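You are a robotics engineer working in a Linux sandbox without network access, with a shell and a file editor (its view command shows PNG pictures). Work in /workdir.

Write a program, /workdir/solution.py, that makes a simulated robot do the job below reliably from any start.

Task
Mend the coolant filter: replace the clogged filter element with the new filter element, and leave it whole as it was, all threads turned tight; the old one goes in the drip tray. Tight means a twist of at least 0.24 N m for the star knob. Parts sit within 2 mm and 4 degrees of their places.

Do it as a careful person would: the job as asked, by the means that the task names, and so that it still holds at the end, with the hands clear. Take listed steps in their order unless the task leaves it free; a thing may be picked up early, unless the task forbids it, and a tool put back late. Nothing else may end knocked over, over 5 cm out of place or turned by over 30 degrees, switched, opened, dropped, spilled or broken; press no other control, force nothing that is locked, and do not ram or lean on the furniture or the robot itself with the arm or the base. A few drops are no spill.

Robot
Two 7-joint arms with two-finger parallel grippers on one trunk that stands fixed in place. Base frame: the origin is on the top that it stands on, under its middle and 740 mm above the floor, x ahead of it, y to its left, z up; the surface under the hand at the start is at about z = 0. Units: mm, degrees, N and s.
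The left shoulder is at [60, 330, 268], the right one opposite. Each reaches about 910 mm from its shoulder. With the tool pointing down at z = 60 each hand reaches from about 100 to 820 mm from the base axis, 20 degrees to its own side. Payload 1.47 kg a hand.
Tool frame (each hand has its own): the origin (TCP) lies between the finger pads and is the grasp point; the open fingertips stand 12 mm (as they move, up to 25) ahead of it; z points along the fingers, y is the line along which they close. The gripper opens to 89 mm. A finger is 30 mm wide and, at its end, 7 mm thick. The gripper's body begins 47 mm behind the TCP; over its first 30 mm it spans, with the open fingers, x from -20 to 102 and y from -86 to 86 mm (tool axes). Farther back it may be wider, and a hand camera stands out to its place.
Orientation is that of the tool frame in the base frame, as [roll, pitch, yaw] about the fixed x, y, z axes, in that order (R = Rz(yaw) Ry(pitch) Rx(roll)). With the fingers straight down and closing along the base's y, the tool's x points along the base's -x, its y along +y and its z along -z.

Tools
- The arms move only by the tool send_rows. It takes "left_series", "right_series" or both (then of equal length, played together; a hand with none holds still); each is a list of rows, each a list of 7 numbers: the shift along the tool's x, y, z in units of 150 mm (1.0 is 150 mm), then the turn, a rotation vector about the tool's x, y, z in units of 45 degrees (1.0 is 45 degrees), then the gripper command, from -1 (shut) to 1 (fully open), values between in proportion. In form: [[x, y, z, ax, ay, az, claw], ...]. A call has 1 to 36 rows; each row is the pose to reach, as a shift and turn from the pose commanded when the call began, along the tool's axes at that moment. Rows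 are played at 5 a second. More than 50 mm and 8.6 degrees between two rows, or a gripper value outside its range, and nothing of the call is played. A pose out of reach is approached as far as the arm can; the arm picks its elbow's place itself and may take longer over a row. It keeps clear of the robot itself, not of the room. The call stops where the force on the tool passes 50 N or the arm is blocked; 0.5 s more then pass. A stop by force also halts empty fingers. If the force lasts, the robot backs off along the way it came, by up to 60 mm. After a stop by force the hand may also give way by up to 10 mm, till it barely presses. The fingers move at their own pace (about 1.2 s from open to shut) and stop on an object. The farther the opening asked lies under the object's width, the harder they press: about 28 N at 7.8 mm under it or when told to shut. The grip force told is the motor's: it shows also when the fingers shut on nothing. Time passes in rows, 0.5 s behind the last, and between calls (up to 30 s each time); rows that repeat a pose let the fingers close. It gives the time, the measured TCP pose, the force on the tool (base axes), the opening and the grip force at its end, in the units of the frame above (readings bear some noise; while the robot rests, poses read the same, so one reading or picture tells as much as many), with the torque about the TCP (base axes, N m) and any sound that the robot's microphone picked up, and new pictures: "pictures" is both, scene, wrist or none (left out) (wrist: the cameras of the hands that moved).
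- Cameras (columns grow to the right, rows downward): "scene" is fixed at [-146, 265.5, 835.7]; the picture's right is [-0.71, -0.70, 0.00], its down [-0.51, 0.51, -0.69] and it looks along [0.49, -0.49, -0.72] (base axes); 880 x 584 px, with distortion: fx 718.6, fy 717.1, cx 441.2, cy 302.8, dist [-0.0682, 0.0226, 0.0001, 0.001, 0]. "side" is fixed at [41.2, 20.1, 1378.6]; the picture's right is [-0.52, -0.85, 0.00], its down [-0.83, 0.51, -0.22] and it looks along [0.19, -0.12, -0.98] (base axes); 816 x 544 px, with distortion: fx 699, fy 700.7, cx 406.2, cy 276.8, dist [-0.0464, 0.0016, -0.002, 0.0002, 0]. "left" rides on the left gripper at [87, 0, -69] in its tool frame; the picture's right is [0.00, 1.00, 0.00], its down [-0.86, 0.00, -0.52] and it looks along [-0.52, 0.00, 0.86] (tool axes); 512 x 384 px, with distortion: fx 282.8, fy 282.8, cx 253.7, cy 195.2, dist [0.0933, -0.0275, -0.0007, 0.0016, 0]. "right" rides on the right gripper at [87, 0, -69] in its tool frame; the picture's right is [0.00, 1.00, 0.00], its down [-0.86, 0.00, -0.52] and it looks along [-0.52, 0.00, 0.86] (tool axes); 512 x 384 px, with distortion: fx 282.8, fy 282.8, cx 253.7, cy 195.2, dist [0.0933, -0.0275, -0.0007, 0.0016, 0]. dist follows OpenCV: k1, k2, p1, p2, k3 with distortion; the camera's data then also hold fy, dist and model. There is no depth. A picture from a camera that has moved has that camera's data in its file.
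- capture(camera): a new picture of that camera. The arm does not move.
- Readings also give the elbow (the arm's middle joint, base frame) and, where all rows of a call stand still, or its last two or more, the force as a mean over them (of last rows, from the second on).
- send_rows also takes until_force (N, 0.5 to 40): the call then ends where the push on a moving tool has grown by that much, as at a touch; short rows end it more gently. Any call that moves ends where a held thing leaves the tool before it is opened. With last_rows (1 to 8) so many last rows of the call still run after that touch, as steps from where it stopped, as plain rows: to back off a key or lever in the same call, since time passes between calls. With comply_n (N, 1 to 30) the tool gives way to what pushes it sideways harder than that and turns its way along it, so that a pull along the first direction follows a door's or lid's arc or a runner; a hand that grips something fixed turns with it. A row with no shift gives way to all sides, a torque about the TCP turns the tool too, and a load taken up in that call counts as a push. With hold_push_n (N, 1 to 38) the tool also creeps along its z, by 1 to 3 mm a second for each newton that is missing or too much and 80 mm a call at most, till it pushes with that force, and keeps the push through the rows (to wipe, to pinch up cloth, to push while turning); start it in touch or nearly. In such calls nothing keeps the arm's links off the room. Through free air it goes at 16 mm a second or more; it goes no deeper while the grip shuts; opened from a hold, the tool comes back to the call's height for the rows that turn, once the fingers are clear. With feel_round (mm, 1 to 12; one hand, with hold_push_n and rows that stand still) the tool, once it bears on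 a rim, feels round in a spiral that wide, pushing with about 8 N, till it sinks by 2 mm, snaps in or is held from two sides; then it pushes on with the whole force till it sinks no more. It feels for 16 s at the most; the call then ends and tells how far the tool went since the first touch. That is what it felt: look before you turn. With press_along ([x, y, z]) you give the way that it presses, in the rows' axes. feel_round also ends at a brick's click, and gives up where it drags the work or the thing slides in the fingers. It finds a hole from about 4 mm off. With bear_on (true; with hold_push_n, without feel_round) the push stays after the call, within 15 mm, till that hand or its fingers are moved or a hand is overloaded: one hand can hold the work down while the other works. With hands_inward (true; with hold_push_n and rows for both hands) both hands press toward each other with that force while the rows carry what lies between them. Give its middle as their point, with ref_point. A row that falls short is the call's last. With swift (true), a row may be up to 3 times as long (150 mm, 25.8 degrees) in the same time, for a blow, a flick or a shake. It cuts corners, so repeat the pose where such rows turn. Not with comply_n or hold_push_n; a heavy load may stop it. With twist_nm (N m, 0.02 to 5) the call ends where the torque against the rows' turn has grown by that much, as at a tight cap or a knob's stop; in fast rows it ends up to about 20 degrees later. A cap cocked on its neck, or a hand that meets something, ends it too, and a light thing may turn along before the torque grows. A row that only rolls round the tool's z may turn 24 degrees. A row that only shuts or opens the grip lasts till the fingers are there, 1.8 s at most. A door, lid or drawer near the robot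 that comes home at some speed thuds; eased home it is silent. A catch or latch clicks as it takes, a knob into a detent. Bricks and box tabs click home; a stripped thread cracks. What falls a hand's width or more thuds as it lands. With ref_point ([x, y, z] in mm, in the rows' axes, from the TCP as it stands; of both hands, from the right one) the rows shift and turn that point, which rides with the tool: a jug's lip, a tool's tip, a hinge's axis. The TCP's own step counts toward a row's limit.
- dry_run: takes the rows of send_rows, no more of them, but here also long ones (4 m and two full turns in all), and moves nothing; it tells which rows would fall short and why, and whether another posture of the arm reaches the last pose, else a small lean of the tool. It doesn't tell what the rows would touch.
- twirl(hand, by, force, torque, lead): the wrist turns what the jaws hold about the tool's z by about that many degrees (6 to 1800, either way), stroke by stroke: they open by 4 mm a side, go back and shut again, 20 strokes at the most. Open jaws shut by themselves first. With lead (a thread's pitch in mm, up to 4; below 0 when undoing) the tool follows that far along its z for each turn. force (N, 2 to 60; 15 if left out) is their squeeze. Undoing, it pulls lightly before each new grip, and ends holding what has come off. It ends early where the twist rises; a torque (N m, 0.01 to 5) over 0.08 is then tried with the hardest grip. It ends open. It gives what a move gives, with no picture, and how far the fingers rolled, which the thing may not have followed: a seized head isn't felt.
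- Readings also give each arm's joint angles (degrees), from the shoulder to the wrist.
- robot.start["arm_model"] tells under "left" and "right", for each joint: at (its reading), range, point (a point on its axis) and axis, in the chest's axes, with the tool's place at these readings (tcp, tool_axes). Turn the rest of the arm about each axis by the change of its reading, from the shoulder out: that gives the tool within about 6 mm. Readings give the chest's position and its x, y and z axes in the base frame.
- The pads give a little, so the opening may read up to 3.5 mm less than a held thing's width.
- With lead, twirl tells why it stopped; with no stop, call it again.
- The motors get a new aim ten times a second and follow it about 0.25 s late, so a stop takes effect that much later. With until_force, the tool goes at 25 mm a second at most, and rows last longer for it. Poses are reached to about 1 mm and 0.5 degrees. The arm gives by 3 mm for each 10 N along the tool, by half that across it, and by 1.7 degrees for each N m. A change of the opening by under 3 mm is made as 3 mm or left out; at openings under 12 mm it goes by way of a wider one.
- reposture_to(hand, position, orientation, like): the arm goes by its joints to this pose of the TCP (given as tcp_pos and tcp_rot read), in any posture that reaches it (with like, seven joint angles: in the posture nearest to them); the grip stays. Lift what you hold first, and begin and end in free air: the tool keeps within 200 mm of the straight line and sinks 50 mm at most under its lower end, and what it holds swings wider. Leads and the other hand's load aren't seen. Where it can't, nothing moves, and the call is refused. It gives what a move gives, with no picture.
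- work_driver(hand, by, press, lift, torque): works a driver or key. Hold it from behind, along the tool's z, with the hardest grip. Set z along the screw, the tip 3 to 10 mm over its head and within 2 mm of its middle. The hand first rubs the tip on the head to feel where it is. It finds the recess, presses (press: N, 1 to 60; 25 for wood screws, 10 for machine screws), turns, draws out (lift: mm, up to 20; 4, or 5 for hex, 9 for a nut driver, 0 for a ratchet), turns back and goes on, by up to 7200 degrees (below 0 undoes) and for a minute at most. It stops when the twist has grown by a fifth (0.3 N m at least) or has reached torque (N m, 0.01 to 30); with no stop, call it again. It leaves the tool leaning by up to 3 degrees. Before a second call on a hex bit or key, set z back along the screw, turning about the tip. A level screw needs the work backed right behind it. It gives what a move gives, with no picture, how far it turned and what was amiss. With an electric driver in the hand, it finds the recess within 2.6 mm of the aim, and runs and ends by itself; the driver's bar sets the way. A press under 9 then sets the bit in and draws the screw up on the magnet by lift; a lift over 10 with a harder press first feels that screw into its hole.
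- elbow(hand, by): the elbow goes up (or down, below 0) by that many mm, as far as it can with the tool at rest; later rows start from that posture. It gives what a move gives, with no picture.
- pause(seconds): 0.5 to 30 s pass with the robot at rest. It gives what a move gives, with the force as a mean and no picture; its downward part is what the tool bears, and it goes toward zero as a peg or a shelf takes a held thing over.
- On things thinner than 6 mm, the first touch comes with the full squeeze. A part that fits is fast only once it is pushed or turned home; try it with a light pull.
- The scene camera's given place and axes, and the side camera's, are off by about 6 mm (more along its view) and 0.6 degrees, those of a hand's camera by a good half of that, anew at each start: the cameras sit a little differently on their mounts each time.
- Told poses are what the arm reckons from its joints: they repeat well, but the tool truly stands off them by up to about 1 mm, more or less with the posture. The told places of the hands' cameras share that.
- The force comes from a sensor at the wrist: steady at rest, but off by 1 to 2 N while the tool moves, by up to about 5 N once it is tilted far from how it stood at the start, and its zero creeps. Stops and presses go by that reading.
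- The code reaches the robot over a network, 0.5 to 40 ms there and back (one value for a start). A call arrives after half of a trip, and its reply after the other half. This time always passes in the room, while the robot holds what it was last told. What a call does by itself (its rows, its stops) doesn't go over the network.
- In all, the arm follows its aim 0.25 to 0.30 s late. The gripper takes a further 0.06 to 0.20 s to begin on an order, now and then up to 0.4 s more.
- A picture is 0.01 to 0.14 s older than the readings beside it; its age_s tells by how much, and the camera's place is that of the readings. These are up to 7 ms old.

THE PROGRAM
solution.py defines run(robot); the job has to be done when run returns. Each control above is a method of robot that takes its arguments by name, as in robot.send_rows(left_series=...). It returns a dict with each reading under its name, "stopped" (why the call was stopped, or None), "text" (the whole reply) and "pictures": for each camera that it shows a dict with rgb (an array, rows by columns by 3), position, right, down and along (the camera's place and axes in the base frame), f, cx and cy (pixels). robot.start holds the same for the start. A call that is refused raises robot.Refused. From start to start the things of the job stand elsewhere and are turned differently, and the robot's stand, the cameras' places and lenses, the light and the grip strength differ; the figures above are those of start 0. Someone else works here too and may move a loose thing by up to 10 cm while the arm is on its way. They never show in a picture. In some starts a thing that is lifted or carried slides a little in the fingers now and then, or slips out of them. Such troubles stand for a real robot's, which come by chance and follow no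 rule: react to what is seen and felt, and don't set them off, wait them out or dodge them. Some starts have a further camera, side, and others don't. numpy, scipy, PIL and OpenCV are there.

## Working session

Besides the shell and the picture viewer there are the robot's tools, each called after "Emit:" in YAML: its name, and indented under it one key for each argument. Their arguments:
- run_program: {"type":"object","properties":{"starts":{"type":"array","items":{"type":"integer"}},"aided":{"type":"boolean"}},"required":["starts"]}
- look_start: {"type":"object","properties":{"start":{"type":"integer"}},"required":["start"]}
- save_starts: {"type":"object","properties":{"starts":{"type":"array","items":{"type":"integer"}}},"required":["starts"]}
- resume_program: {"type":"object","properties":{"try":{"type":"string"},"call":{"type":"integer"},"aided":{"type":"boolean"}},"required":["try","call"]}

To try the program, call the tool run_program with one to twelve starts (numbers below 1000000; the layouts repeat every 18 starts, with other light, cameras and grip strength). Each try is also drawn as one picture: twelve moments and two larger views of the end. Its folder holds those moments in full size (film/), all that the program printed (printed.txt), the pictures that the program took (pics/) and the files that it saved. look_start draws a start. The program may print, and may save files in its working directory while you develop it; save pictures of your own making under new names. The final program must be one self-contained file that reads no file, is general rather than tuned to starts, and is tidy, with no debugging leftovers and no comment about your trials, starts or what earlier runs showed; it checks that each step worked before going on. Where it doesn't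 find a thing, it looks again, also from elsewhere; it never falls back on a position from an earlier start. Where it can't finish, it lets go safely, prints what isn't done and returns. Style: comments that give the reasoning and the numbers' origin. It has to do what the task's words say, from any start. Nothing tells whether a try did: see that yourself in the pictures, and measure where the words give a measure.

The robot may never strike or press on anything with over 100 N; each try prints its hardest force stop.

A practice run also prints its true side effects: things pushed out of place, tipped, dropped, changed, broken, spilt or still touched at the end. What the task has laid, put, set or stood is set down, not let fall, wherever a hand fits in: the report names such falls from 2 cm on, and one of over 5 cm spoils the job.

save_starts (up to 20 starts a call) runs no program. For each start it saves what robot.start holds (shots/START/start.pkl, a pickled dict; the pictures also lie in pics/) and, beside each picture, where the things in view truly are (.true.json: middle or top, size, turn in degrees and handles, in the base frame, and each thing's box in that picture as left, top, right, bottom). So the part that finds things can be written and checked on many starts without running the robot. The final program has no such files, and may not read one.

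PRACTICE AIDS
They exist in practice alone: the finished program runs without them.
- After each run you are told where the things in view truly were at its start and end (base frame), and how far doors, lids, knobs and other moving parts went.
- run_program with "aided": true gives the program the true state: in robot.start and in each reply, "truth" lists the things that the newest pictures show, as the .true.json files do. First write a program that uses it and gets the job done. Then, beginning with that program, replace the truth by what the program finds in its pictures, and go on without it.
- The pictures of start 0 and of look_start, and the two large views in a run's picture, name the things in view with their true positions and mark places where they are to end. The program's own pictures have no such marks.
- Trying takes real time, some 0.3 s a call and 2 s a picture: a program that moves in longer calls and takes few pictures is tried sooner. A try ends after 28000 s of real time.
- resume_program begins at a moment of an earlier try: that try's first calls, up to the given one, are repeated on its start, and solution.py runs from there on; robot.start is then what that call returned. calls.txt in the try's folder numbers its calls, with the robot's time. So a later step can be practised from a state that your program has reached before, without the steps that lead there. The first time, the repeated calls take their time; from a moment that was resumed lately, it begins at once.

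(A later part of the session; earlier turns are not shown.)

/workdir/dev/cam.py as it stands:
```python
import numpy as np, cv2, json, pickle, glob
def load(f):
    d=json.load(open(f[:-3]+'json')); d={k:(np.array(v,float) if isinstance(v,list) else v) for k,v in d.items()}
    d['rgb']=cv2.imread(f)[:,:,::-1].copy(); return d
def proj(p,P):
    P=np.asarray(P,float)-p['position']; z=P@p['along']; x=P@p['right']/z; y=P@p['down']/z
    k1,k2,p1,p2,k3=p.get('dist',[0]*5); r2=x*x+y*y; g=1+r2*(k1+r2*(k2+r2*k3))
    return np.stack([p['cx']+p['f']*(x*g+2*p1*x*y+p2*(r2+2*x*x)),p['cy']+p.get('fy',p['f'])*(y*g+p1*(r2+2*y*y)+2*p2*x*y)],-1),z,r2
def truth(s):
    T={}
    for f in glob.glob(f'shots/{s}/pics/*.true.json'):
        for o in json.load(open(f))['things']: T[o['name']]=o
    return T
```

```bash
cd /workdir && cat src/50_job.py
```

```text
# --------------------------------------------------------------------- the job

class Job:
    def __init__(self, robot):
        self.robot = robot
        readings = dict(robot.start)
        self.arm, self.idle = Arm(robot, "right", readings), Arm(robot, "left", readings)
        self.room = Room([self.arm, self.idle])
        self.mount = np.zeros(6)
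        self.filter = self.tray = None
        self.stack = [OLD, PLATE, HOUSING, COLLAR, KNOB]    # what is on the rod, from below
        self.places = {}                                    # where the parts were last seen or left

    # ---- looking

    def masked(self, picture, arm, mount):
        """A hand camera's view, without the fingers."""
        view, half, tip = View(picture, mount), arm.opening / 2, fingertip(arm.opening)
        for side in (-1, 1):
            finger = [[x, side * (half + out), tip - back] for x in (-16, 16)
                      for out, back in ((-0.5, -1), (9, -1), (-0.5, 60), (40, 60))]
            view.hide(arm.tool.outward(np.array(finger)))
        return view

    def look(self):
        self.arm.send([np.zeros(6)], pictures="wrist")
        return self.masked(self.arm.readings["pictures"]["right"], self.arm, self.mount)

    def on_bench(self, view, point):
        """Could a loose thing be at this point, or is it a drawing on the leaflet or a piece of the filter?"""
        sight = np.linspace(view.camera.pos, point, 60)
        if self.room.leaflet and leaflet_gap(self.room.leaflet, sight).min() < 0:
            return False
        return not (self.filter and (np.abs(self.filter.inward(point)[:2]) < BASE_PLATE[-1, :2]).all())

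    def note(self, part, place):
        self.places[part] = place
        self.room.posts[part] = (place.xy, part.radius, place.pos[2] + part.height)

    def note_filter(self, place):
        self.filter = place
        self.room.posts["filter"] = (place.xy, 32, max([82] + [part.seat + part.height for part in self.stack]))
        self.room.posts["rod"] = (place.xy, 5, ROD_TOP)

    def note_tray(self, place):
        self.tray = place
        self.room.posts["tray"] = (place.xy, 85, 30)
        self.room.vouch(place.outward(TRAY))

    def measure(self, view, part, guess, spread):
        """An upright part's place from its outline, sought within about spread mm of a guess; None if it isn't there."""
        def place(x):
            return standing(x[:2], guess.pos[2], x[2])

        start = np.r_[guess.xy, guess.yaw]
        if part is KNOB and spread > 5:
            start[2] = max(range(0, 60, 5), key=lambda yaw: view.match(place([*guess.xy, yaw]).outward(part.shape), "dark"))
        x, share = fit(lambda x: [(view, part.shape, place(x), part.colour)], start,
                       np.array([spread, spread, 15 if part is KNOB else 0.01]), (10, 5, 2))
        return place(x) if share > 0.4 else None

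    def spot(self, view, part):
        """Where a view shows a loose part standing on the bench, if it does."""
        for match, xy in sightings([view], part.shape, part.colour, 0, self.on_bench)[:3]:
            place = match > 0.45 and self.measure(view, part, standing(xy), 10)
            if place and view.match(place.outward(part.shape), part.colour)[0] > 0.55:
                return place
        return None

    def lookouts(self):
        """Take the hand camera round the bench, high over everything, and yield its views."""
        between = (self.arm.base + self.idle.base) / 2
        for xy in (between + [280, -120], between + [280, 80], between + [330, -300]):
            for yaw in (180, 90, 270, 0):
                try:
                    self.fly([Place(at(xy, 370), downward(yaw + d)) for d in (-20, 0, 20)])
                except NoRoom:
                    continue
                yield self.look()

    def survey(self):
        """Find the leaflet, the filter, the new element and the tray to within some 25 mm."""
        arms = {"left": self.idle, "right": self.arm}
        views = [self.masked(picture, arms[name], self.mount) if name in arms else View(picture)
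                 for name, picture in self.robot.start["pictures"].items()]
        lookouts = self.lookouts()
        while True:
            self.room.leaflet = self.room.leaflet or find_leaflet(views)
            if self.room.leaflet:
                self.room.vouch(self.room.leaflet.outward(box(97, 210, 0, 0)))
            housings = sightings(views, HOUSING.shape, "blue", HOUSING.seat, self.on_bench)
            if not self.filter and housings and housings[0][0] > 0.35:
                self.note_filter(standing(housings[0][1]))
            elements = sightings(views, NEW.shape, "green", 0, self.on_bench)
            if elements and elements[0][0] > 0.5:
                self.note(NEW, standing(elements[0][1]))
            match, tray = find_tray(views, self.on_bench)
            if match > 0.55:
                self.note_tray(tray)
            if len(views) == len(self.robot.start["pictures"]):
                self.clear_idle_arm()
            found = {"leaflet": self.room.leaflet, "filter": self.filter, "tray": self.tray, NEW.name: self.places.get(NEW)}
            if all(found.values()):
                return
            views.append(next(lookouts, None))
            if views[-1] is None:
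                raise Trouble("not found: " + ", ".join(name for name in found if not found[name]))

    def clear_idle_arm(self):
        """Put the left arm where the right one won't meet it over the filter."""
        idle, goal = self.idle, self.filter.xy if self.filter else (self.arm.base + self.idle.base) / 2 + [170, 50]
        tools = [Place(at(idle.base + reach * unit(azimuth), z), downward(azimuth + yaw))
                 for azimuth in range(-90, 136, 15) for reach in (260, 340, 420) for z in (400, 540) for yaw in (0, 120)]
        q, reached = idle.solve(tools, [idle.seed(tool, 0) for tool in tools])
        centres, radii = idle.body(q)
        needed = np.array([at(goal + (self.arm.base - goal) * back, z) for back in (0, 0.2) for z in range(200, 601, 100)])
        clear = (np.linalg.norm(centres[:, :, None] - needed, axis=-1).min(2) - radii).min(1)
        gap, score = self.room.judge(idle, q)
        # The right wrist needs 120 mm round its axis; only beyond that do the walls decide.
        score += 15 * np.minimum(clear, 120) + np.minimum(clear, 200)
        self.room.travel(idle, q[np.where(reached & (gap > 0), score, -np.inf).argmax()])

    def calibrate(self):
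        """Find the filter's axis and the hand camera's true place on its mount.

        Seen from several sides the filter stays put while the mount's error
        turns with the hand, so one fit tells the two apart.
        """
        arm, views = self.arm, []
        for height, sides in ((330, (-100, 0, 100)), (215, (130, 45, -45, -130))):
            for side in sides:
                azimuth = bearing(self.filter.xy - arm.base)
                backs = np.repeat([0, 40, 80], 3)
                tools = [Place(at(self.filter.xy - back * unit(azimuth), height), downward(azimuth + side + d))
                         for back, d in zip(backs, (-20, 0, 20) * 3)]
                try:
                    self.fly(tools, 0.2 * backs)
                except NoRoom:
                    continue
                views.append(self.look())
                near = [xy for match, xy in sightings(views[-1:], HOUSING.shape, "blue", HOUSING.seat, lambda *_: True)
                        if match > 0.25 and np.linalg.norm(xy - self.filter.xy) < 60]
                if len(views) == 1 and near:
                    self.note_filter(standing(near[0]))
        if len(views) < 3:
            raise Trouble("the filter could not be viewed from enough sides")

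        def scene(x, pieces):
            for view in views:
                view.remount(x[3:])
            return [(view, shape, standing(x[:2], z, x[2]), colour) for view in views for shape, z, colour in pieces]

        # The mount is off by about 3 mm and 0.35 degrees.
        spread = np.array([20, 20, 10, 3, 3, 3, 0.35, 0.35, 0.35])
        pieces = [(HOUSING.shape, HOUSING.seat, "blue")]
        x, _ = fit(lambda x: scene(x, pieces), np.r_[self.filter.xy, np.zeros(7)], spread, (24, 12, 6))
        x[2] = max(range(0, 180, 5), key=lambda yaw: sum(
            view.match(standing(x[:2], 0, yaw).outward(BASE_PLATE), "slate")[0] for view in views))
        pieces.append((BASE_PLATE, 0, "slate"))
        x, share = fit(lambda x: scene(x, pieces), np.r_[x[:3], np.zeros(6)], spread, first=x)
        if share < 0.4:
            raise Trouble("the filter's outline is not clear")
        self.mount = x[3:]
        self.note_filter(standing(x[:2], 0, x[2]))
        self.room.vouch(self.filter.outward(BASE_PLATE))
        for part in self.stack:
            self.places[part] = standing(self.filter.xy, part.seat)
        self.places[KNOB] = self.measure(views[-1], KNOB, self.places[KNOB], 6) or self.places[KNOB]
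        for view in views:
            self.refresh(view)

    def refresh(self, view):
        """Bring the places of the loose parts up to date: someone may have moved them."""
        for part in [p for p in self.places if p in self.room.posts and p is not OLD]:
            place = self.spot(view, part)
            if place and np.linalg.norm(place.xy - self.places[part].xy) < 140:
                self.note(part, place)

    # ---- carrying

    def check(self, stopped=None):
        """Raise Slip if the fingers no longer hold their part."""
        if self.arm.load and abs(self.arm.opening - self.arm.load[0].width) > 5:
            raise Slip(self.arm.load[0].name + " slipped out")
        return stopped

    def fly(self, tools, costs=0.0, rises=((0, 0),), ignore=()):
        """Travel to the best of these tool places, or over it, and give that place."""
        arm = self.arm
        tool, q = self.room.choose(arm, tools, costs, rises, ignore)
        if self.check(self.room.travel(arm, q)):
            raise Trouble("the arm was stopped on its way")
        self.cruise = arm.tool.pos[2]
        return tool

    def come_over(self, part, place, tools, costs):
        """Fly high over a part's place on the rod or the bench; gives the best of the tool places for it."""
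        # From this height a carried part passes 25 mm over the filter.  Off the rod, less will do at a pinch.
        rise = max(ROD_TOP, self.room.posts["filter"][2]) + 25 - place.pos[2]
        on_rod = np.linalg.norm(place.xy - self.filter.xy) < 10
        rises = [(0, np.inf), (0.25 * rise, np.inf), (0.6 * rise, np.inf if on_rod else 15), (rise, 0)]
        return self.fly(tools, costs, rises, (part, "filter", "rod") if on_rod else (part, "tray"))

    def ascend(self, **options):
        """Go straight up to where the hand came from."""
        return self.check(self.arm.move(Place(at(self.arm.tool.xy, self.cruise), self.arm.tool.rot), **options))

    def fingers_for(self, part):
        """Some 10 mm of room on either side of the part."""
        return max(part.width + 20, 2 * part.radius + 6)

    def hover(self, part, place):
        """Open the hand and bring it high over a part; gives the tool's place for the grip, in the part's frame."""
        self.arm.set_fingers(self.fingers_for(part))
        yaws = place.yaw + np.arange(0, 360, 60 if part is KNOB else 20)
        leans = (0, 10, -10, 20, -20)
        tools = [Place(place.pos, np.eye(3)) * self.grasp(part, yaw, lean) for lean in leans for yaw in yaws]
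        return place.inverse() * self.come_over(part, place, tools, 2.5 * np.abs(np.repeat(leans, len(yaws))))

    def grasp(self, part, yaw, lean):
        """The tool's place for gripping a part that stands at the origin; it leans about the pads' middle."""
        rot = downward(yaw, lean)
        return Place([0, 0, part.grip - 12] - 12 * rot[:, 2], rot)

    def reach_for(self, part):
        """Bring the open fingers round a part; False if it wasn't where it was last seen."""
        arm, place, loose = self.arm, self.places[part], part not in self.stack
        grasp = self.hover(part, place)
        if loose:
            view = self.look()
            self.refresh(view)
            if not self.spot(view, part):
                self.search(part)
                return False
            if np.linalg.norm(self.places[part].xy - place.xy) > 15 or (
                    part is KNOB and abs(wrap(self.places[part].yaw - place.yaw, 60)) > 10):
                return False
            place = Place(self.places[part].pos, place.rot)
        # The last look is taken with the fingertips 8 mm over the part.
        over = part.height - part.grip + fingertip(arm.opening) + 8
        arm.move((place * grasp).raised(over))
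        seen = self.measure(self.look(), part, place, 3)
        if seen and np.linalg.norm(seen.xy - place.xy) < 6:
            yaw = place.yaw + (wrap(seen.yaw - place.yaw, 60) if part is KNOB else 0)
            place = standing(seen.xy, place.pos[2], yaw)
            arm.move((place * grasp).raised(over - 4))
            if not arm.move(place * grasp, pace=4, until_force=6):
                self.places[part] = place
                return True
        self.ascend()
        return False

    def pick(self, part):
        """Grip a part where it is, on the rod or on the bench, and lift it clear."""
        arm = self.arm
        for _ in range(6):
            if not self.reach_for(part):
                continue
            arm.set_fingers(0)
            if abs(arm.opening - part.width) < 3.5:
                return self.lift(part)
            arm.set_fingers(self.fingers_for(part))
            self.ascend()
        raise Trouble(f"the {part.name} could not be gripped")

    def lift(self, part):
        arm, place = self.arm, self.places[part]
        view = self.look()
        place = self.measure(view, part, place, 2) or place
        arm.load = (part, arm.tool.inverse() * place)
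        self.bias = np.zeros(4)
        self.bias, _ = self.regard_load(view)
        self.room.posts.pop(part, None)
        if part in self.stack:
            self.stack.remove(part)
            self.note_filter(self.filter)
        if self.ascend(pace=5, until_force=15):
            raise Trouble(f"the {part.name} sticks")

    def regard_load(self, view):
        """See whether the part has slid in the fingers: along them, across them, or about the pads."""
        part, held = self.arm.load
        pads = Place(np.array([0, 0, 12.0]), np.eye(3))

        def place(x):
            return pads * Place(x[:3], turn([0, x[3], 0])) * pads.inverse() * held

        x, share = fit(lambda x: [(view, part.shape, self.arm.tool * place(x), part.colour)], np.zeros(4), np.array([3, 1, 3, 5]))
        return x - self.bias, share

    def bring_over(self, places, costs=0.0, step=20):
        """Carry the load high over the best of these places; gives the tool's place for standing it there."""
        part, held = self.arm.load
        yaws = range(0, 360, step)
        tools = [place * standing((0, 0), 0, yaw) * held.inverse() for place in places for yaw in yaws]
        return self.come_over(part, places[0], tools, np.repeat(np.zeros(len(places)) + costs, len(yaws)))

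    def foot(self):
        return (self.arm.tool * self.arm.load[1]).pos

    def lower(self, tool):
        """Go down until the load bears; gives how far it is still over where the tool's place would put it."""
        for force in (3, 6):
            self.check(self.arm.move(tool.raised(-6), pace=1.5, until_force=force))
            over = self.arm.tool.pos[2] - tool.pos[2]
            if over < 1.5:
                break
        return over

    def let_go(self):
        arm, (part, held) = self.arm, self.arm.load
        place = arm.tool * held
        arm.load = None
        arm.set_fingers(self.fingers_for(part))
        self.ascend()
        return place

    def free_spots(self, part, spoilt):
        """Up to 16 patches of bench, 40 mm apart, with room for a part and the hand round it; and their costs."""
        xy = np.reshape(np.mgrid[100:700:10, -600:600:10], (2, -1)).T
        points = np.c_[xy, np.full(len(xy), 15)]
        reach = np.linalg.norm(xy - self.arm.base, axis=1)
        plate = (np.abs(self.filter.inward(points)[:, :2]) - BASE_PLATE[-1, :2]).max(1)
        room = np.min([self.room.gap(points, self.arm), plate + 15, self.room.wall_gap(points) + 10], axis=0) - part.radius
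        for z in range(100, 601, 100):
            room = np.minimum(room, self.room.gap(points + [0, 0, z], self.arm) - (50 if z == 100 else 70))
        costs = 0.04 * np.linalg.norm(xy - self.filter.xy, axis=1) + 0.2 * np.maximum(340 - reach, 0)
        costs -= np.minimum(room, 60) + 0.2 * np.minimum(room, 100)
        best = []
        for i in np.argsort(costs):
            if room[i] > 25 and 260 < reach[i] < 620 and len(best) < 16:
                if all(np.linalg.norm(xy[i] - other) >= 40 for other in [*xy[best], *spoilt]):
                    best.append(i)
        if not best:
            raise NoRoom(f"no room for the {part.name}")
        return [standing(xy[i]) for i in best], costs[best]

    def park(self):
        """Stand the load on a free patch of the bench."""
        arm, part, spoilt = self.arm, self.arm.load[0], []
        for _ in range(5):
            tool = self.bring_over(*self.free_spots(part, spoilt), step=45)
            xy = (tool * arm.load[1]).xy
            spoilt.append(xy)
            view = self.look()
            self.regard_load(view)
            self.refresh(view)
            if self.room.gap(at(xy, 15), arm) < part.radius + 20:
                continue
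            if not self.check(arm.move(tool.raised(15), pace=20)) and self.lower(tool) < 3:
                place = self.let_go()
                return self.note(part, standing(place.xy, 0, place.yaw))
            self.ascend()
        raise Trouble(f"the {part.name} could not be set down")

    def over_tray(self):
        """Carry the load over the tray.  Far off or close by, the arm may need to lean it; let go, it rocks upright."""
        leans = np.array([0, 10, -10, 20, -20])
        axis = at(unit(bearing(self.tray.xy - self.arm.base) + 90), 0)
        return self.bring_over([Place(at(self.tray.xy, TRAY_FLOOR + OLD.radius * abs(np.sin(np.radians(lean)))),
                                      turn(lean * axis)) for lean in leans], 3 * np.abs(leans))

    def discard(self):
        """Stand the load in the middle of the drip tray."""
        arm, part = self.arm, self.arm.load[0]
        for _ in range(5):
            tool = self.over_tray()
            view = self.look()
            self.regard_load(view)
            view.hide((arm.tool * arm.load[1]).outward(part.shape * 1.1))
            match, tray = find_tray([view], self.on_bench)
            if match < 0.5:
                raise Trouble("tray lost")
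            moved = np.linalg.norm(tray.xy - self.tray.xy)
            self.note_tray(tray)
            if moved > 12:
                continue
            if not self.check(arm.move(tool.raised(35), pace=20)) and self.lower(tool) < 3:
                return self.note(part, self.let_go())
            self.ascend()
        raise Trouble("the tray's floor was not reached")

    def thread(self):
        """Put the load over the rod and down to its seat."""
        arm, (part, _) = self.arm, self.arm.load
        tool = self.bring_over([standing(self.filter.xy, part.seat)])
        self.regard_load(self.look())
        self.check(arm.move(tool.raised(ROD_TOP + 5 - part.seat), pace=10))
        for _ in range(4):
            if self.lower(tool) < 1.5:
                self.let_go()
                self.stack.append(part)
                self.note_filter(self.filter)
                self.places[part] = standing(self.filter.xy, part.seat)
                return
            self.check(arm.send([np.zeros(6)] * 2, hold_push_n=6, feel_round=4, press_along=(-arm.tool.rot[2]).tolist()))
            tool = Place(at(arm.tool.xy, tool.pos[2]), tool.rot)
        raise Trouble(f"the {part.name} does not go down")

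    # ---- the knob

    def unscrew(self):
        arm = self.arm
        if not any(self.reach_for(KNOB) for _ in range(3)):
            raise Trouble("the knob could not be reached")
        for _ in range(6):
            stopped = arm.call("twirl", hand="right", by=-720, force=20, lead=-PITCH)
            if abs(arm.opening - KNOB.width) < 3.5:
                arm.set_fingers(0)
                self.places[KNOB] = standing(arm.tool.xy, arm.tool.pos[2] - KNOB.grip, arm.tool.yaw)
                return self.lift(KNOB)
        raise Trouble("the knob does not come off")

    def screw_on(self):
        arm = self.arm
        tool = self.bring_over([standing(self.filter.xy, ROD_TOP)])
        self.regard_load(self.look())
        self.check(arm.move(tool.raised(5), pace=10))
        self.lower(tool)
        arm.load = None
        self.stack.append(KNOB)
        for _ in range(6):
            if arm.call("twirl", hand="right", by=720, force=20, lead=PITCH, torque=0.3):
                break
        self.tighten()
        arm.set_fingers(self.fingers_for(KNOB))
        self.ascend()

    def tighten(self):
        arm = self.arm
        arm.set_fingers(0)
        for _ in range(12):
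            twists = []
            for step in (3, 0, 0, 0):
                arm.send([[0, 0, 0, 0, 0, step]])
                twists.append(arm.reading("torque")[2])
            if np.mean(twists) > 0.42:
                return

    def search(self, part):
        for view in self.lookouts():
            place = self.spot(view, part)
            if place:
                return self.note(part, place)
        raise Trouble(f"the {part.name} is lost")

    def work(self):
        self.survey()
        self.calibrate()
        self.unscrew()
        self.park()
        for part in (COLLAR, HOUSING, PLATE):
            self.pick(part)
            self.park()
        self.pick(OLD)
        self.discard()
        for part in (NEW, PLATE, HOUSING, COLLAR):
            self.pick(part)
            self.thread()
        self.pick(KNOB)
        self.screw_on()


def run(robot):
    job = Job(robot)
    try:
        job.work()
    except Trouble as trouble:
        print("Not done:", trouble)
```

```bash
cd /workdir && cat dev/debug.py dev/common.py dev/fake.py dev/fall.sh dev/t_col.py; ls runs; ls runs/019* runs/014_start11 | head -40
```

```text
# ======== development logging only
import functools, traceback, time as _time
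np.set_printoptions(precision=1, suppress=True, linewidth=200)
_G = {'depth': 0, 'job': None}
def _fmt(v):
    if isinstance(v, Part): return v.name.split()[-1].upper() if v not in (OLD, NEW) else ('OLD' if v is OLD else 'NEW')
    if isinstance(v, Place):
        return 'P(%.1f %.1f %.1f y%.0f t%.1f)' % (*v.pos, v.yaw, np.degrees(np.arccos(min(1, abs(v.rot[2, 2])))))
    if isinstance(v, (View, Arm)): return ''
    if isinstance(v, (float, np.floating)): return '%.2f' % v
    if isinstance(v, (tuple, list)): return '(' + ' '.join(_fmt(x) for x in v[:4]) + ')' if len(v) < 7 else '..'
    return str(v)[:90]
def _truth(only=None):
    r = _G['job'].arm.readings
    return ' '.join('%s%s/%s/%s' % (t['name'].replace('filter ', '')[:9], [int(c) for c in t['centre']], int(t['yaw']), t.get('tilt')) for t in r.get('truth', []) if 'centre' in t and 'leaf' not in t['name'] and (only is None or only(t)))
def _trace(cls, name, before=False, extra=None):
    if not hasattr(cls, name): return
    f = getattr(cls, name)
    @functools.wraps(f)
    def g(self, *a, **k):
        if isinstance(self, Job): _G['job'] = self
        pad = ' ' * _G['depth']
        if before: print(pad + '>', name, *[_fmt(x) for x in a], 'call', _G.get('n', 0))
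        _G['depth'] += 1
        try: r = f(self, *a, **k)
        except Exception as e:
            print(pad + '!', name, type(e).__name__, str(e)[:150]); raise
        finally: _G['depth'] -= 1
        if not before or extra: print(pad + name, *[_fmt(x) for x in a], '=', _fmt(r), extra(self, r, a) if extra else '')
        return r
    setattr(cls, name, g)
_call = Arm.call
def _logged(self, control, **k):
    _G['n'] = _G.get('n', 0) + 1
    try: r = _call(self, control, **k)
    except self.robot.Refused as e:
        print('   REFUSED', control, str(e)[:200]); raise
    x = [l for l in self.readings['text'].split('\n') if not l.startswith(('left_', 'right_', 'chest', 'time_s', 'right joints', 'left joints', 'stopped', 'truth', 'head pan')) and 'picture' not in l]
    for t in self.readings.get('truth', []) if k.get('pictures') else []:
        if 'centre' in t and 'leaf' not in t['name']:
            old = _G.setdefault('seen', {}).get(t['name'])
            held = self.load and np.linalg.norm(self.tool.pos - t['centre']) < 60
            _G['seen'][t['name']] = None if held else np.array(t['centre'])
            if not held and (old is None or np.linalg.norm(old - t['centre']) > 3): print('      SEEN' if old is None else '      MOVED', t['name'], t['centre'], 'tilt', t.get('tilt'), old)
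    if r or x or control == 'twirl' or (self.load and abs(self.opening - self.load[0].width) > 3):
        print(' ' * _G['depth'] + '#%d' % _G['n'], control, 't%.0f' % self.readings['time_s'], _fmt(self.tool), 'op', self.opening, 'F', self.reading('wrist_force'), (r or '').replace('(right hand): the force on the tool changed by as much as was asked', 'TOUCH').split('; the commanded')[0][:150], str(x)[:200] if x else '')
    return r
Arm.call = _logged
for n in ('pick', 'park', 'discard', 'thread', 'unscrew', 'screw_on', 'search', 'tighten', 'recover', 'regrip'): _trace(Job, n, True)
_trace(Job, 'survey', True, lambda j, r, a: _fmt(j.filter) + _fmt(j.tray) + _fmt(j.places.get(NEW)) + _fmt(j.room.leaflet))
_trace(Job, 'calibrate', True, lambda j, r, a: _fmt(j.filter) + str(j.mount.round(2).tolist()) + _fmt(j.places[KNOB]))
def _held(j):
    part, held = j.arm.load
    key = {KNOB: 'knob', COLLAR: 'collar', HOUSING: 'housing', PLATE: 'pressure', OLD: 'clogged', NEW: 'new'}[part]
    t = [t for t in j.arm.readings.get('truth', []) if key in t['name'] and 'centre' in t]
    if not t: return ''
    mid = held.outward(np.array([0, 0, part.height / 2]))
    return 'TRUEdiff %s tilt %s' % (j.arm.tool.inward(np.array(t[0]['centre'])) - mid, t[0].get('tilt'))
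_trace(Job, 'regard_load', False, lambda j, r, a: _held(j))
_trace(Job, 'lift', False, lambda j, r, a: _fmt(j.arm.load[1]) + ' op %.1f' % j.arm.opening if j.arm.load else '')
_trace(Job, 'reach_for', False, lambda j, r, a: _fmt(j.places[a[0]]) + ' q' + str(j.arm.joints.round().astype(int)))
for n in ('lower', 'let_go'): _trace(Job, n)
_run = run
def run(robot):
    t = _time.process_time()
    try: _run(robot)
    except Exception: traceback.print_exc(); print(traceback.format_exc()[-1500:])
    print('cpu', round(_time.process_time() - t))
import sys,time,pickle,glob; sys.path.insert(0,'dev'); sys.path.insert(0,'.')
exec(''.join(open(f).read() for f in sorted(glob.glob('/workdir/src/*.py'))))
from cam import load
from montage import montage
from ov import overlay
np.set_printoptions(precision=2,suppress=True,linewidth=190)
CAM=Place(np.array([87,0,-69.]),np.array([[0,1,0],[-.8572,0,-.515],[-.515,0,.8572]]).T)
def toolof(p): return Place(p['position'],np.array([p['right'],p['down'],p['along']]).T)*CAM.inverse()
class FA:
    def __init__(s,p,op): s.tool=toolof(p); s.opening=op
def vw(run,n,op,m):
    p=load(f'runs/{run}/pics/{n:03d}_right.png'); return Job.masked(None,p,FA(p,op),m)
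# kinematics-only stand-in for testing the planner on all layouts
exec(open('dev/common.py').read())
from cam import truth
class Refused(Exception): pass
class Fake:
    Refused=Refused
    def __init__(s,n):
        s.start=pickle.load(open(f'shots/{n}/start.pkl','rb')); s.T=truth(n); s.job=None; s.wall=(999,''); s.stage=''; s.j7=0; s.short=0
        T=s.T; s.F=np.array(T['filter housing']['centre'][:2]); s.bench=standing(s.F,0,T['filter housing']['yaw']+90)
    gap=(999,'')
    def track(s,arm,qs,fly=False):
        c,r=arm.body(np.atleast_2d(qs)); p=s.bench.inward(c)
        if fly: s.gap=min(s.gap,(round(s.job.room.judge(arm,qs)[0].min()),s.stage,qs[0].round().tolist(),qs[-1].round().tolist()))
        g=np.stack([490-p[...,0]-r,665+p[...,1]-r]); i=np.unravel_index(g.argmin(),g.shape); s.wall=min(s.wall,(round(g.min()),s.stage,'BR'[i[0]],int(i[2]),np.atleast_2d(qs)[i[1]].round().astype(int).tolist()))
    def out(s,arm,q):
        pos,rot,_,_=arm.forward(q[None]); h=arm.hand
        return {h+'_joint angles':q,h+'_tcp_pos':pos[0],h+'_tcp_rot':Rotation.from_matrix(rot[0]).as_euler('xyz',True),'stopped':None}
    def reposture_to(s,hand,position,orientation,like):
        arm=s.job.arm if hand=='right' else s.job.idle; s.track(arm,np.linspace(arm.joints,like,10),True); return s.out(arm,np.array(like))
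    def send_rows(s,right_series,**k):
        arm=s.job.arm; t0=arm.tool; q=arm.joints[None]
        for r in right_series[::4]+right_series[-1:]:
            t=t0*Place(np.array(r[:3])*150,turn(np.array(r[3:6])*45)); q,ok=arm.solve([t],q)
            if not ok[0]: s.short+=1; print('short',s.stage,q.round())
            s.track(arm,q)
        o=s.out(arm,q[0]); op=(r[6]+1)*44.5
        o['right_opening']=op if op>1 else s.job.target.width; o['right_torque']=[0,0,.5]; o['right_wrist_force']=[0,0,0]
        return o
    def twirl(s,**k): return {'stopped':'x','right_opening':35}
class FJ(Job):
    def look(s): return None
    def measure(s,view,part,guess,spread): return guess
    def spot(s,view,part): return s.places[part]
    def refresh(s,view): pass
    def regard_load(s,view): return np.zeros(4),1
    def lower(s,tool): s.arm.move(tool); return 0
    def reach_for(s,part): s.target=part; s.robot.stage='pick '+part.name; return super().reach_for(part)
    def bring_over(s,place,*a,**k):
        s.robot.stage='carry '+s.arm.load[0].name
        t=super().bring_over(place,*a,**k); place=t*s.arm.load[1]; s.log.append('%s(%d,%d)%s'%(s.arm.load[0].name.split()[-1][:2],*place.xy,'' if abs(t.rot[2,2])>.99 else 'L')); return t
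    def survey(s):
        T=s.robot.T; s.log=[]
        s.room.leaflet=standing(T['leaflet']['centre'][:2],0,T['leaflet']['yaw']+90); s.room.vouch(s.room.leaflet.outward(box(97,210,0,0)))
        s.note_filter(s.robot.bench); s.note(NEW,standing(np.array(T['new filter element']['centre'][:2])+s.nudge)); s.note_tray(standing(T['tray']['top'][:2],0,T['tray']['yaw']+90))
        s.robot.stage='idle'; s.clear_idle_arm()
    def calibrate(s):
        s.room.vouch(s.filter.outward(BASE_PLATE))
        for part in s.stack: s.places[part]=standing(s.filter.xy,part.seat,s.filter.yaw)
    def discard(s):
        tool=s.over_tray(); s.arm.move(tool); s.note(OLD,s.let_go())
if __name__=='__main__':
  for n in map(int,sys.argv[1:]):
    t=time.time(); rb=Fake(n); j=FJ(rb); rb.job=j; j.nudge=np.zeros(2)
    try: j.work(); r='ok'
    except Trouble as e: r='FAIL %s at %s'%(e,rb.stage)
    print(n,r,'wall',rb.wall[:4],'gap',rb.gap if rb.gap[0]<12 else '','short',rb.short,' '.join(j.log[:5]+[x for x in j.log[5:] if 'L' in x]),round(time.time()-t))
#!/bin/bash
cd /workdir; export OMP_NUM_THREADS=1
python3 dev/fake.py 0 1 2 3 4 5 6 7 8 > /tmp/a.txt 2>&1 &
python3 dev/fake.py 9 10 11 12 13 14 15 16 17 >/tmp/b.txt 2>&1; wait; cat /tmp/a.txt /tmp/b.txt
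exec(open('dev/common.py').read())
import re,collections
P={'KNOB':KNOB,'COLLAR':COLLAR,'HOUSING':HOUSING,'PLATE':PLATE,'OLD':OLD,'NEW':NEW}
D=collections.defaultdict(list)
def feats(v,m):
    r,g,b=cv2.split(cv2.GaussianBlur(v.rgb,(0,0),.7)); r,g,b=r[m],g[m],b[m]
    o=lambda a,c:(a-c)/(a+c+14)
    return np.c_[o(b,r),o(g,np.maximum(r,b)),o(r,g),o(g,b),np.maximum(np.maximum(r,g),b)/100]
er=lambda m,k=2:cv2.erode(np.uint8(m),np.ones((2*k+1,2*k+1),np.uint8))>0
di=lambda m,k=2:cv2.dilate(np.uint8(m),np.ones((2*k+1,2*k+1),np.uint8))>0
for R in sorted(glob.glob('runs/01[34]_start*')):
    R=R[5:]; log=open(f'runs/{R}/printed.txt').read()
    mm=re.search(r'calibrate = None P\((\S+) (\S+) \S+ y(\S+) .*?\)(\[.*?\])',log)
    if not mm: continue
    m=np.array(eval(mm.group(4))); F=standing([float(mm.group(1)),float(mm.group(2))],0,float(mm.group(3)))
    ns=sorted(int(f.split('/')[-1][:3]) for f in glob.glob(f'runs/{R}/pics/*_right.png'))[1:]
    tools={n:toolof(load(f'runs/{R}/pics/{n:03d}_right.png')) for n in ns}
    for n in ns[:7]:
        v=vw(R,n,89,m); ok=v.hidden==0
        busy=di(v.cover(F.outward(np.r_[ring(36,0),ring(36,145)]))|v.cover(F.outward(box(12,62,0,30))),3)
        D['base plate'].append(feats(v,er(v.cover(F.outward(box(38,58,6,6))))&~busy&ok))
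        D['bench'].append(feats(v,v.cover(F.outward(box(90,90,0,0)))&~di(v.cover(F.outward(BASE_PLATE)),4)&~busy&ok))
    for name,x,y,z,yaw in re.findall(r'reach_for (\w+) = \w+ P\((\S+) (\S+) (\S+) y(\S+)',log):
        part=P[name]; pl=standing([float(x),float(y)],float(z),float(yaw))
        if float(z)>1 and part is not OLD: continue
        for n in ns:
            t=tools[n]
            if np.linalg.norm(t.xy-pl.xy)<10 and t.pos[2]-pl.pos[2]>part.grip+5:
                v=vw(R,n,max(part.width+20,2*part.radius+6),m)
                if v.match(pl.outward(part.shape),part.colour)[0]<.15: continue
                ok=v.hidden==0; hole=di(v.cover(pl.outward(ring(13 if part in(OLD,NEW) else 5.5,part.height))),1) if part is not KNOB else ~ok
                if part in (OLD,NEW):
                    cap=v.cover(pl.outward(NEW.shape))
                    D[name+' cap'].append(feats(v,er(cap)&~hole&ok)); D[name+' body'].append(feats(v,er(v.cover(pl.outward(np.r_[ring(21,4),ring(21,50)])),3)&~di(cap)&ok))
                else: D[name].append(feats(v,er(v.cover(pl.outward(part.shape*([.8,.8,1] if part is KNOB else 1))))&~hole&ok))
print('            ','  |  '.join(x.center(23) for x in ('b-r','green','r-g','g-b','max/100')))
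for k,L in D.items():
    L=[l for l in L if len(l)>15]
    lo=np.array([np.percentile(l,10,axis=0) for l in L]); hi=np.array([np.percentile(l,90,axis=0) for l in L]); md=np.array([np.median(l,axis=0) for l in L])
    print(k.ljust(11),len(L),'  |  '.join('%5.2f %5.2f %5.2f %5.2f'%(np.percentile(lo[:,i],3),np.percentile(md[:,i],3),np.percentile(md[:,i],97),np.percentile(hi[:,i],97)) for i in range(5)))
002_start0
003_start0
004_start0
005_start0
006_start14
006_start17
006_start4
007_start0
008_start0
009_start0
010_start0
011_start0
012_start0
013_start0
013_start1
013_start2
013_start3
013_start4
013_start5
014_start10
014_start11
014_start12
014_start13
014_start14
014_start15
014_start16
014_start17
014_start6
014_start7
014_start8
014_start9
015_start14
016_start11
017_start17
018_start17
019_start17
runs/014_start11:
calls.txt
film
film.png
pics
printed.txt
solution.py

runs/019_start17:
calls.txt
film
film.png
pics
printed.txt
solution.py
```

View /workdir/start0/pics/000_scene.png

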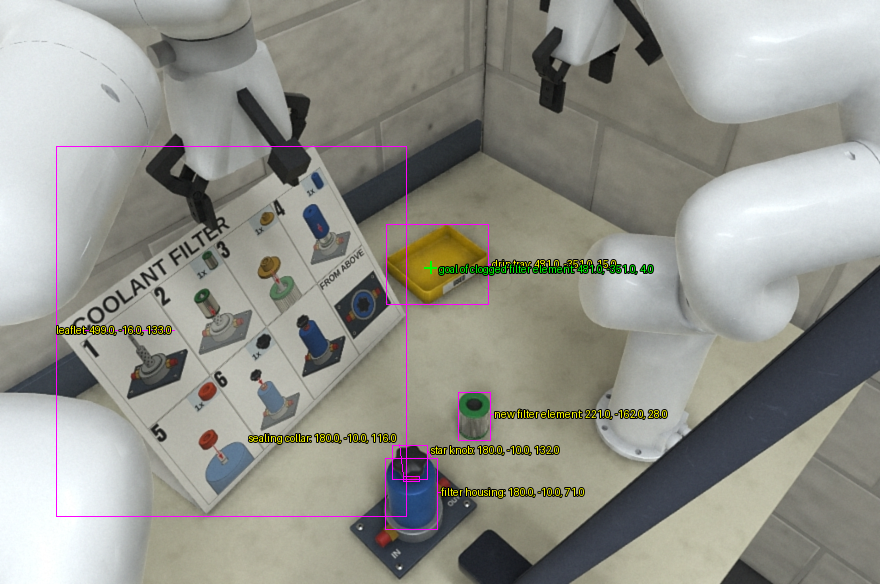

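```bash
cd /workdir && cut -c1-210 runs/014_start12/printed.txt | head -130
```

```text
> survey call 0
survey = None P(226.1 31.9 0.0 y0 t0.0)P(549.4 -339.3 0.0 y150 t0.0)P(242.1 -130.3 0.0 y0 t0.0)P(480.0 60.0 0.0 y4 t0.0)
> calibrate call 2
      SEEN new filter element [236.0, -122.0, 28.0] tilt 0 None
      SEEN filter housing [230.0, 40.0, 71.0] tilt 0 None
      SEEN star knob [230.0, 40.0, 132.0] tilt 0 None
      SEEN sealing collar [230.0, 40.0, 116.0] tilt 0 None
calibrate = None P(230.8 38.9 0.0 y-0 t0.0)[-2.43, -0.59, -3.35, -0.31, 0.07, 0.09]P(231.3 38.5 121.0 y60 t0.0)
> unscrew call 23
 reach_for KNOB = True P(230.8 39.3 121.0 y60 t0.0) q[ 66  -6  -1 137   0  49   6]
 #31 twirl t109 P(230.6 40.2 154.9 y-140 t0.2) op 51.2 F [-0.3  0.2  0.1]  ['fingers rolled: -701.0', 'strokes: 6']
 #32 twirl t170 P(230.3 39.7 158.0 y-140 t0.4) op 51.2 F [-0.1 -0.1  0.3]  ['fingers rolled: -720.0', 'strokes: 5']
 #33 twirl t231 P(230.2 39.5 165.3 y-140 t0.3) op 34.5 F [0.1 0.1 0. ] it has come off its thread and is still held ['fingers rolled: -720.0', 'strokes: 5']
      MOVED star knob [230.0, 39.0, 144.0] tilt 1 [230.  40. 132.]
  regard_load  = ([-2.  -0.3  1.4  1.4] 0.76) TRUEdiff [-1.4  1.4  1.1] tilt 1
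 lift KNOB = None P(1.9 -1.5 31.1 y-1 t0.3) op 34.5
> park call 36
      SEEN drip tray [549.0, -333.0, 15.0] tilt 0 None
 regard_load  = ([ 0.3  2.6 -0.  -0.1] 0.95) TRUEdiff [-1.8  1.1  1.8] tilt 1
  #41 send_rows t245 P(388.7 -291.6 32.4 y-1 t0.4) op 34.5 F [0.4 0.  0.2] stopped in row 12 TOUCH 
 lower P(388.1 -291.6 31.1 y-1 t0.3) = 1.30 
 let_go = P(390.5 -290.0 1.3 y0 t0.1) 
> pick COLLAR call 43
      SEEN star knob [388.0, -291.0, 11.0] tilt 0 None
 reach_for COLLAR = True P(230.0 38.3 112.0 y0 t0.0) q[ 64  -5   1 138   0  46   5]
  regard_load  = ([-0.6 -0.   0.6  0.5] 0.65) TRUEdiff [ 1.9 -1.7 -0.5] tilt 0
 lift COLLAR = None P(-0.4 0.8 26.9 y60 t0.2) op 21.6
> park call 53
 regard_load  = ([-0.5 -0.   0.5  0.8] 0.86) TRUEdiff [ 2.2 -1.4 -0.6] tilt 0
  #58 send_rows t272 P(329.8 -68.8 26.8 y60 t0.1) op 21.6 F [-0.1  0.   1.2] stopped in row 13 TOUCH 
 lower P(329.6 -69.3 26.9 y60 t0.2) = -0.10 
 let_go = P(330.3 -69.5 -0.1 y-0 t0.1) 
> pick HOUSING call 60
      SEEN sealing collar [330.0, -67.0, 5.0] tilt 0 None
 reach_for HOUSING = True P(231.0 38.6 30.0 y0 t0.0) q[ 62  -1   3 140   0  41   5]
  regard_load  = ([ 1.   0.  -0.3 -0.9] 0.87) TRUEdiff [ 0.8 -1.6  0. ] tilt 0
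 lift HOUSING = None P(-0.4 0.8 78.4 y60 t0.2) op 57.6
> park call 70
      SEEN pressure plate [230.0, 40.0, 99.0] tilt 0 None
      SEEN clogged filter element [230.0, 40.0, 64.0] tilt 0 None
 regard_load  = ([-0.6 -0.   0.   0.2] 0.97) TRUEdiff [ 0.4 -0.7 -0.1] tilt 0
  #75 send_rows t301 P(119.1 110.8 78.6 y60 t0.1) op 57.6 F [-0.1 -0.5  0.3] stopped in row 14 TOUCH 
 lower P(119.7 110.5 78.4 y60 t0.2) = 0.20 
 let_go = P(119.5 110.3 0.2 y-0 t0.1) 
> pick PLATE call 77
      SEEN filter housing [119.0, 111.0, 41.0] tilt 0 None
 reach_for PLATE = True P(230.0 37.8 92.0 y0 t0.0) q[ 65  -3   0 139   0  44   5]
  regard_load  = ([-0.9  0.1  1.3  0.4] 0.65) TRUEdiff [ 1.9 -1.6  0. ] tilt 0
 lift PLATE = None P(-0.2 0.5 31.0 y60 t0.0) op 17.6
> park call 87
 regard_load  = ([ 0.1 -0.2 -0.8  1.4] 0.91) TRUEdiff [ 2.6 -0.7  0.1] tilt 0
  #92 send_rows t326 P(390.0 -399.8 30.6 y60 t0.1) op 17.6 F [-0.2 -0.5  0.4] stopped in row 13 TOUCH 
 lower P(389.7 -399.6 31.0 y60 t0.0) = -0.40 
 let_go = P(390.4 -400.2 -0.4 y-0 t0.1) 
> pick OLD call 94
 reach_for OLD = True P(230.4 38.1 36.0 y0 t0.0) q[ 63   0   2 141   0  39   5]
  regard_load  = ([-0.3  0.1 -0.2  1.5] 0.73) TRUEdiff [ 1.8 -1.4  0. ] tilt 0
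 lift OLD = None P(-0.1 0.7 59.9 y60 t0.3) op 42.0
> discard call 104
      SEEN pressure plate [391.0, -398.0, 7.0] tilt 0 None
 regard_load  = ([-0.4 -1.4  0.  -0.1] 0.92) TRUEdiff [ 2.4 -0.1  0.1] tilt 0
  #109 send_rows t361 P(549.5 -339.6 64.2 y120 t0.4) op 42.0 F [0.4 0.1 0.5] stopped in row 25 TOUCH 
 lower P(548.9 -339.3 63.9 y120 t0.3) = 0.30 
 let_go = P(549.9 -339.7 4.3 y60 t0.1) 
> pick NEW call 111
 reach_for NEW = True P(235.6 -123.8 0.0 y-0 t0.0) q[ 47 -19   3 168   1  31   9]
  regard_load  = ([ 0.2 -0.  -0.2 -0.3] 0.94) TRUEdiff [ 1.7 -1.1 -0. ] tilt 0
 lift NEW = None P(-0.0 0.6 60.2 y40 t0.4) op 41.6
> thread call 122
 regard_load  = ([ 1.2 -0.4  4.8  1.3] 0.96) TRUEdiff [ 2.4 -0.7  5.2] tilt 0
  #127 send_rows t397 P(230.6 39.7 150.9 y60 t0.4) op 41.6 F [ 0.   0.1 -0.1] stopped in row 30 TOUCH 
  #128 send_rows t400 P(230.1 39.3 132.8 y60 t0.3) op 41.6 F [-0.3 -0.3  0.3] stopped in row 14 TOUCH 
 lower P(230.0 39.5 96.2 y60 t0.4) = 36.60 
 #129 send_rows t405 P(228.9 38.3 103.9 y60 t0.6) op 41.6 F [ 0.1 -0.3  0.5] stopped in row 2 (right hand): it sank and bears again, or is held from two sides ['the right tool went since the first touch: [-0.9,
  #130 send_rows t406 P(228.9 38.4 103.9 y60 t0.6) op 41.6 F [-0.1  0.1  0.5] stopped in row 2 TOUCH 
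  #131 send_rows t407 P(229.0 38.3 103.9 y60 t0.6) op 41.6 F [-0.2  0.   0.7] stopped in row 3 TOUCH 
 lower P(228.9 38.3 96.2 y60 t0.4) = 7.70 
 #132 send_rows t412 P(229.1 37.5 103.8 y60 t0.9) op 41.6 F [0.1 0.7 0.4] stopped in row 2 (right hand): it sank and bears again, or is held from two sides ['the right tool went since the first touch: [-0.1, -0
  #133 send_rows t413 P(229.1 37.6 103.8 y60 t0.9) op 41.6 F [0.1 0.3 0.9] stopped in row 2 TOUCH 
  #134 send_rows t414 P(229.3 38.0 103.8 y60 t0.6) op 41.6 F [-0.1  0.2  0.4] stopped in row 4 TOUCH 
 lower P(229.1 37.5 96.2 y60 t0.4) = 7.60 
 #135 send_rows t420 P(229.4 37.6 103.7 y60 t0.8) op 41.6 F [-0.2  0.8  0.5] stopped in row 2 (right hand): it sank and bears again, or is held from two sides ['the right tool went since the first touch: [0.0, 
  #136 send_rows t421 P(229.4 37.6 103.7 y60 t0.8) op 41.6 F [0.  0.3 0.9] stopped in row 3 TOUCH 
  #137 send_rows t423 P(229.5 38.1 103.7 y60 t0.4) op 41.6 F [0.  0.1 0.4] stopped in row 4 TOUCH 
 lower P(229.4 37.6 96.2 y60 t0.4) = 7.50 
 #138 send_rows t430 P(229.5 37.6 103.5 y61 t0.7) op 41.6 F [-0.1  0.6  0.7] stopped in row 2 (right hand): it sank and bears again, or is held from two sides ['the right tool went since the first touch: [0.0, 
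! thread Trouble the new element does not go down
Not done: the new element does not go down
cpu 13
```

```bash
cd /workdir && cat dev/x4.py dev/cam.py dev/ov.py montage.py; cut -c1-220 runs/019_start17/printed.txt | head -60; ls runs/019_start17/pics | wc -l; ls runs/018_start17/pics | wc -l; ls runs/017_start17/pics | wc -l
```

```text
def run(robot):
    np.set_printoptions(precision=1, suppress=True, linewidth=200)
    rd = dict(robot.start); a = Arm(robot, 'right', rd); known = {}
    def truth():
        a.send([np.zeros(6)], pictures='both')
        for t in rd.get('truth', []):
            if 'centre' in t: known[t['name']] = (np.array(t['centre']), t.get('tilt'), t['yaw'])
    def go(t):
        q, ok = a.solve([t], [a.seed(t, 0)]); return a.assume(q[0])
    go(Place(np.array([430, -350, 330.]), downward(0))); truth(); go(Place(np.array([430, -350, 330.]), downward(90))); truth(); print(known)
    for rnd in range(5):
      for part, name in ((PLATE, 'pressure plate'), (KNOB, 'star knob'), (COLLAR, 'sealing collar'), (HOUSING, 'filter housing')):
        c, tilt, yaw = known[name]
        if tilt > 3 and not (part is COLLAR and tilt > 177) or c[2] > part.height / 2 + 2: continue
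        y = wrap(yaw + 90, 60) if part is KNOB else 0
        a.set_fingers(max(part.width + 20, 2 * part.radius + 6))
        g = Place(at(c, part.grip), downward(y)); go(g.raised(130)); a.move(g.raised(20)); 
        if a.move(g, pace=4, until_force=6): a.move(g.raised(130)); print('blocked', name); continue
        a.set_fingers(0); t0 = rd['time_s']; r = None
        for k, (goal, pace) in enumerate([(g.raised(140), 10)] + [(Place(g.pos + [0, d, 140], g.rot), 10 if rnd % 2 else 40) for d in (-60, 60, -60, 60, 0)] + [(g.raised(15), 20)]):
            r = a.move(goal, pace=pace)
            if r or abs(a.opening - part.width) > 5: break
        if r or abs(a.opening - part.width) > 5:
            p = a.tool.pos; t = rd['time_s'] - t0; a.call('pause', seconds=3); a.move(Place(at(p, 300), g.rot)); known[name] = (c, 99, 0); truth()
            print('SLIP', rnd, name, 'leg', k, 'after %.1f s' % t, 'hand', p, 'rests', known[name], (r or '')[:60]); continue
        t = rd['time_s'] - t0
        a.move(g.raised(-5), pace=1.5, until_force=3); z = a.tool.pos[2] - part.grip
        a.set_fingers(max(part.width + 20, 2 * part.radius + 6)); a.move(g.raised(130)); truth()
        print('ok', rnd, name, 'held %.0f s' % t, 'slid %.1f' % z, known[name][0] - c)
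import numpy as np, cv2, json, pickle, glob
def load(f):
    d=json.load(open(f[:-3]+'json')); d={k:(np.array(v,float) if isinstance(v,list) else v) for k,v in d.items()}
    d['rgb']=cv2.imread(f)[:,:,::-1].copy(); return d
def proj(p,P):
    P=np.asarray(P,float)-p['position']; z=P@p['along']; x=P@p['right']/z; y=P@p['down']/z
    k1,k2,p1,p2,k3=p.get('dist',[0]*5); r2=x*x+y*y; g=1+r2*(k1+r2*(k2+r2*k3))
    return np.stack([p['cx']+p['f']*(x*g+2*p1*x*y+p2*(r2+2*x*x)),p['cy']+p.get('fy',p['f'])*(y*g+p1*(r2+2*y*y)+2*p2*x*y)],-1),z,r2
def truth(s):
    T={}
    for f in glob.glob(f'shots/{s}/pics/*.true.json'):
        for o in json.load(open(f))['things']: T[o['name']]=o
    return T
import cv2,numpy as np
def overlay(g,v,items,size=380,reach=3):
    ps=np.concatenate([v.project(pl.outward(sh)) for sh,pl,c in items]); c0=(ps.min(0)+ps.max(0))/2; half=max((ps.max(0)-ps.min(0)).max()/2*1.25,20)
    k=size/2/half; M=np.float32([[k,0,size/2-k*c0[0]],[0,k,size/2-k*c0[1]]])
    im=cv2.warpAffine(v.picture['rgb'][:,:,::-1].copy(),M,(size,size),flags=cv2.INTER_CUBIC)
    hid=cv2.warpAffine(v.hidden*255,M,(size,size),flags=cv2.INTER_NEAREST)
    cs,_=cv2.findContours(hid,cv2.RETR_LIST,cv2.CHAIN_APPROX_NONE); cv2.drawContours(im,cs,-1,(255,128,0),1)
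    for sh,pl,c in items:
        pts,nr,px,_=g['edges'](v,sh,pl,c,reach)
        for a in v.project(pl.outward(g['outline'](v,sh,pl)[0])): cv2.circle(im,tuple(np.int32((M@[*a,1])*8)),10,(255,0,255),-1,cv2.LINE_AA,3)
        for a in px: cv2.circle(im,tuple(np.int32((M@[*a,1])*8)),8,(0,255,0),-1,cv2.LINE_AA,3)
    return im
import cv2,numpy as np,sys
def montage(ims,cols,w,labels=None):
    out=[]
    h=int(w*ims[0].shape[0]/ims[0].shape[1])
    for i,im in enumerate(ims):
        t=cv2.resize(im,(w,h),interpolation=cv2.INTER_AREA if im.shape[1]>w else cv2.INTER_CUBIC)
        if labels: cv2.putText(t,str(labels[i]),(5,20),0,0.6,(0,0,255),2)
        out.append(t)
    while len(out)%cols: out.append(np.zeros_like(out[0]))
    return np.vstack([np.hstack(out[i:i+cols]) for i in range(0,len(out),cols)])
if __name__=='__main__':
    out,cols,w=sys.argv[1],int(sys.argv[2]),int(sys.argv[3])
    fs=sys.argv[4:]
    cv2.imwrite(out,montage([cv2.imread(f) for f in fs],cols,w,[f.split('/')[-1][:-4] if 'shots' not in f else f.split('/')[1] for f in fs]))
{'new filter element': (array([ 230., -129.,   28.]), 0, 137.0), 'pressure plate': (array([ 423., -271.,    7.]), 0, -90.0), 'filter housing': (array([ 531., -420.,   41.]), 0, -90.0), 'sealing collar': (array([ 372., -4
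ok 0 pressure plate held 11 s slid 14.7 [0. 3. 0.]
ok 0 star knob held 11 s slid -0.5 [1. 0. 0.]
SLIP 0 sealing collar leg 0 after 3.6 s hand [ 372.3 -469.6  167.5] rests (array([ 434., -450.,    5.]), 0, -90.0) 
ok 0 filter housing held 11 s slid 0.0 [0. 0. 0.]
SLIP 1 pressure plate leg 6 after 18.3 s hand [ 423.  -267.5   45.7] rests (array([ 422., -268.,    7.]), 0, -80.0) stopped in row 7 (right hand): the held thing left the tool;
ok 1 star knob held 18 s slid 0.5 [1. 0. 0.]
ok 1 sealing collar held 19 s slid -0.5 [0. 0. 0.]
SLIP 1 filter housing leg 2 after 6.6 s hand [ 531.  -444.5  218.3] rests (array([ 532., -464.,   41.]), 0, -96.0) stopped in row 4 (right hand): the held thing left the tool;
ok 2 pressure plate held 14 s slid 5.0 [0. 0. 0.]
ok 2 star knob held 14 s slid 0.3 [0. 0. 0.]
SLIP 2 sealing collar leg 0 after 3.5 s hand [ 434.6 -449.2  166.9] rests (array([ 436., -380.,    5.]), 180, 167.0) stopped in row 14 (right hand): the held thing left the tool
ok 2 filter housing held 14 s slid -0.3 [1. 0. 0.]
ok 3 pressure plate held 18 s slid 3.8 [0. 0. 0.]
ok 3 star knob held 18 s slid 0.4 [0. 0. 0.]
blocked sealing collar
ok 3 filter housing held 18 s slid 0.2 [0. 0. 0.]
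ok 4 pressure plate held 14 s slid -0.2 [1. 0. 0.]
ok 4 star knob held 13 s slid 0.4 [0. 0. 0.]
blocked sealing collar
ok 4 filter housing held 14 s slid 0.4 [0. 0. 0.]
80
28
4
```

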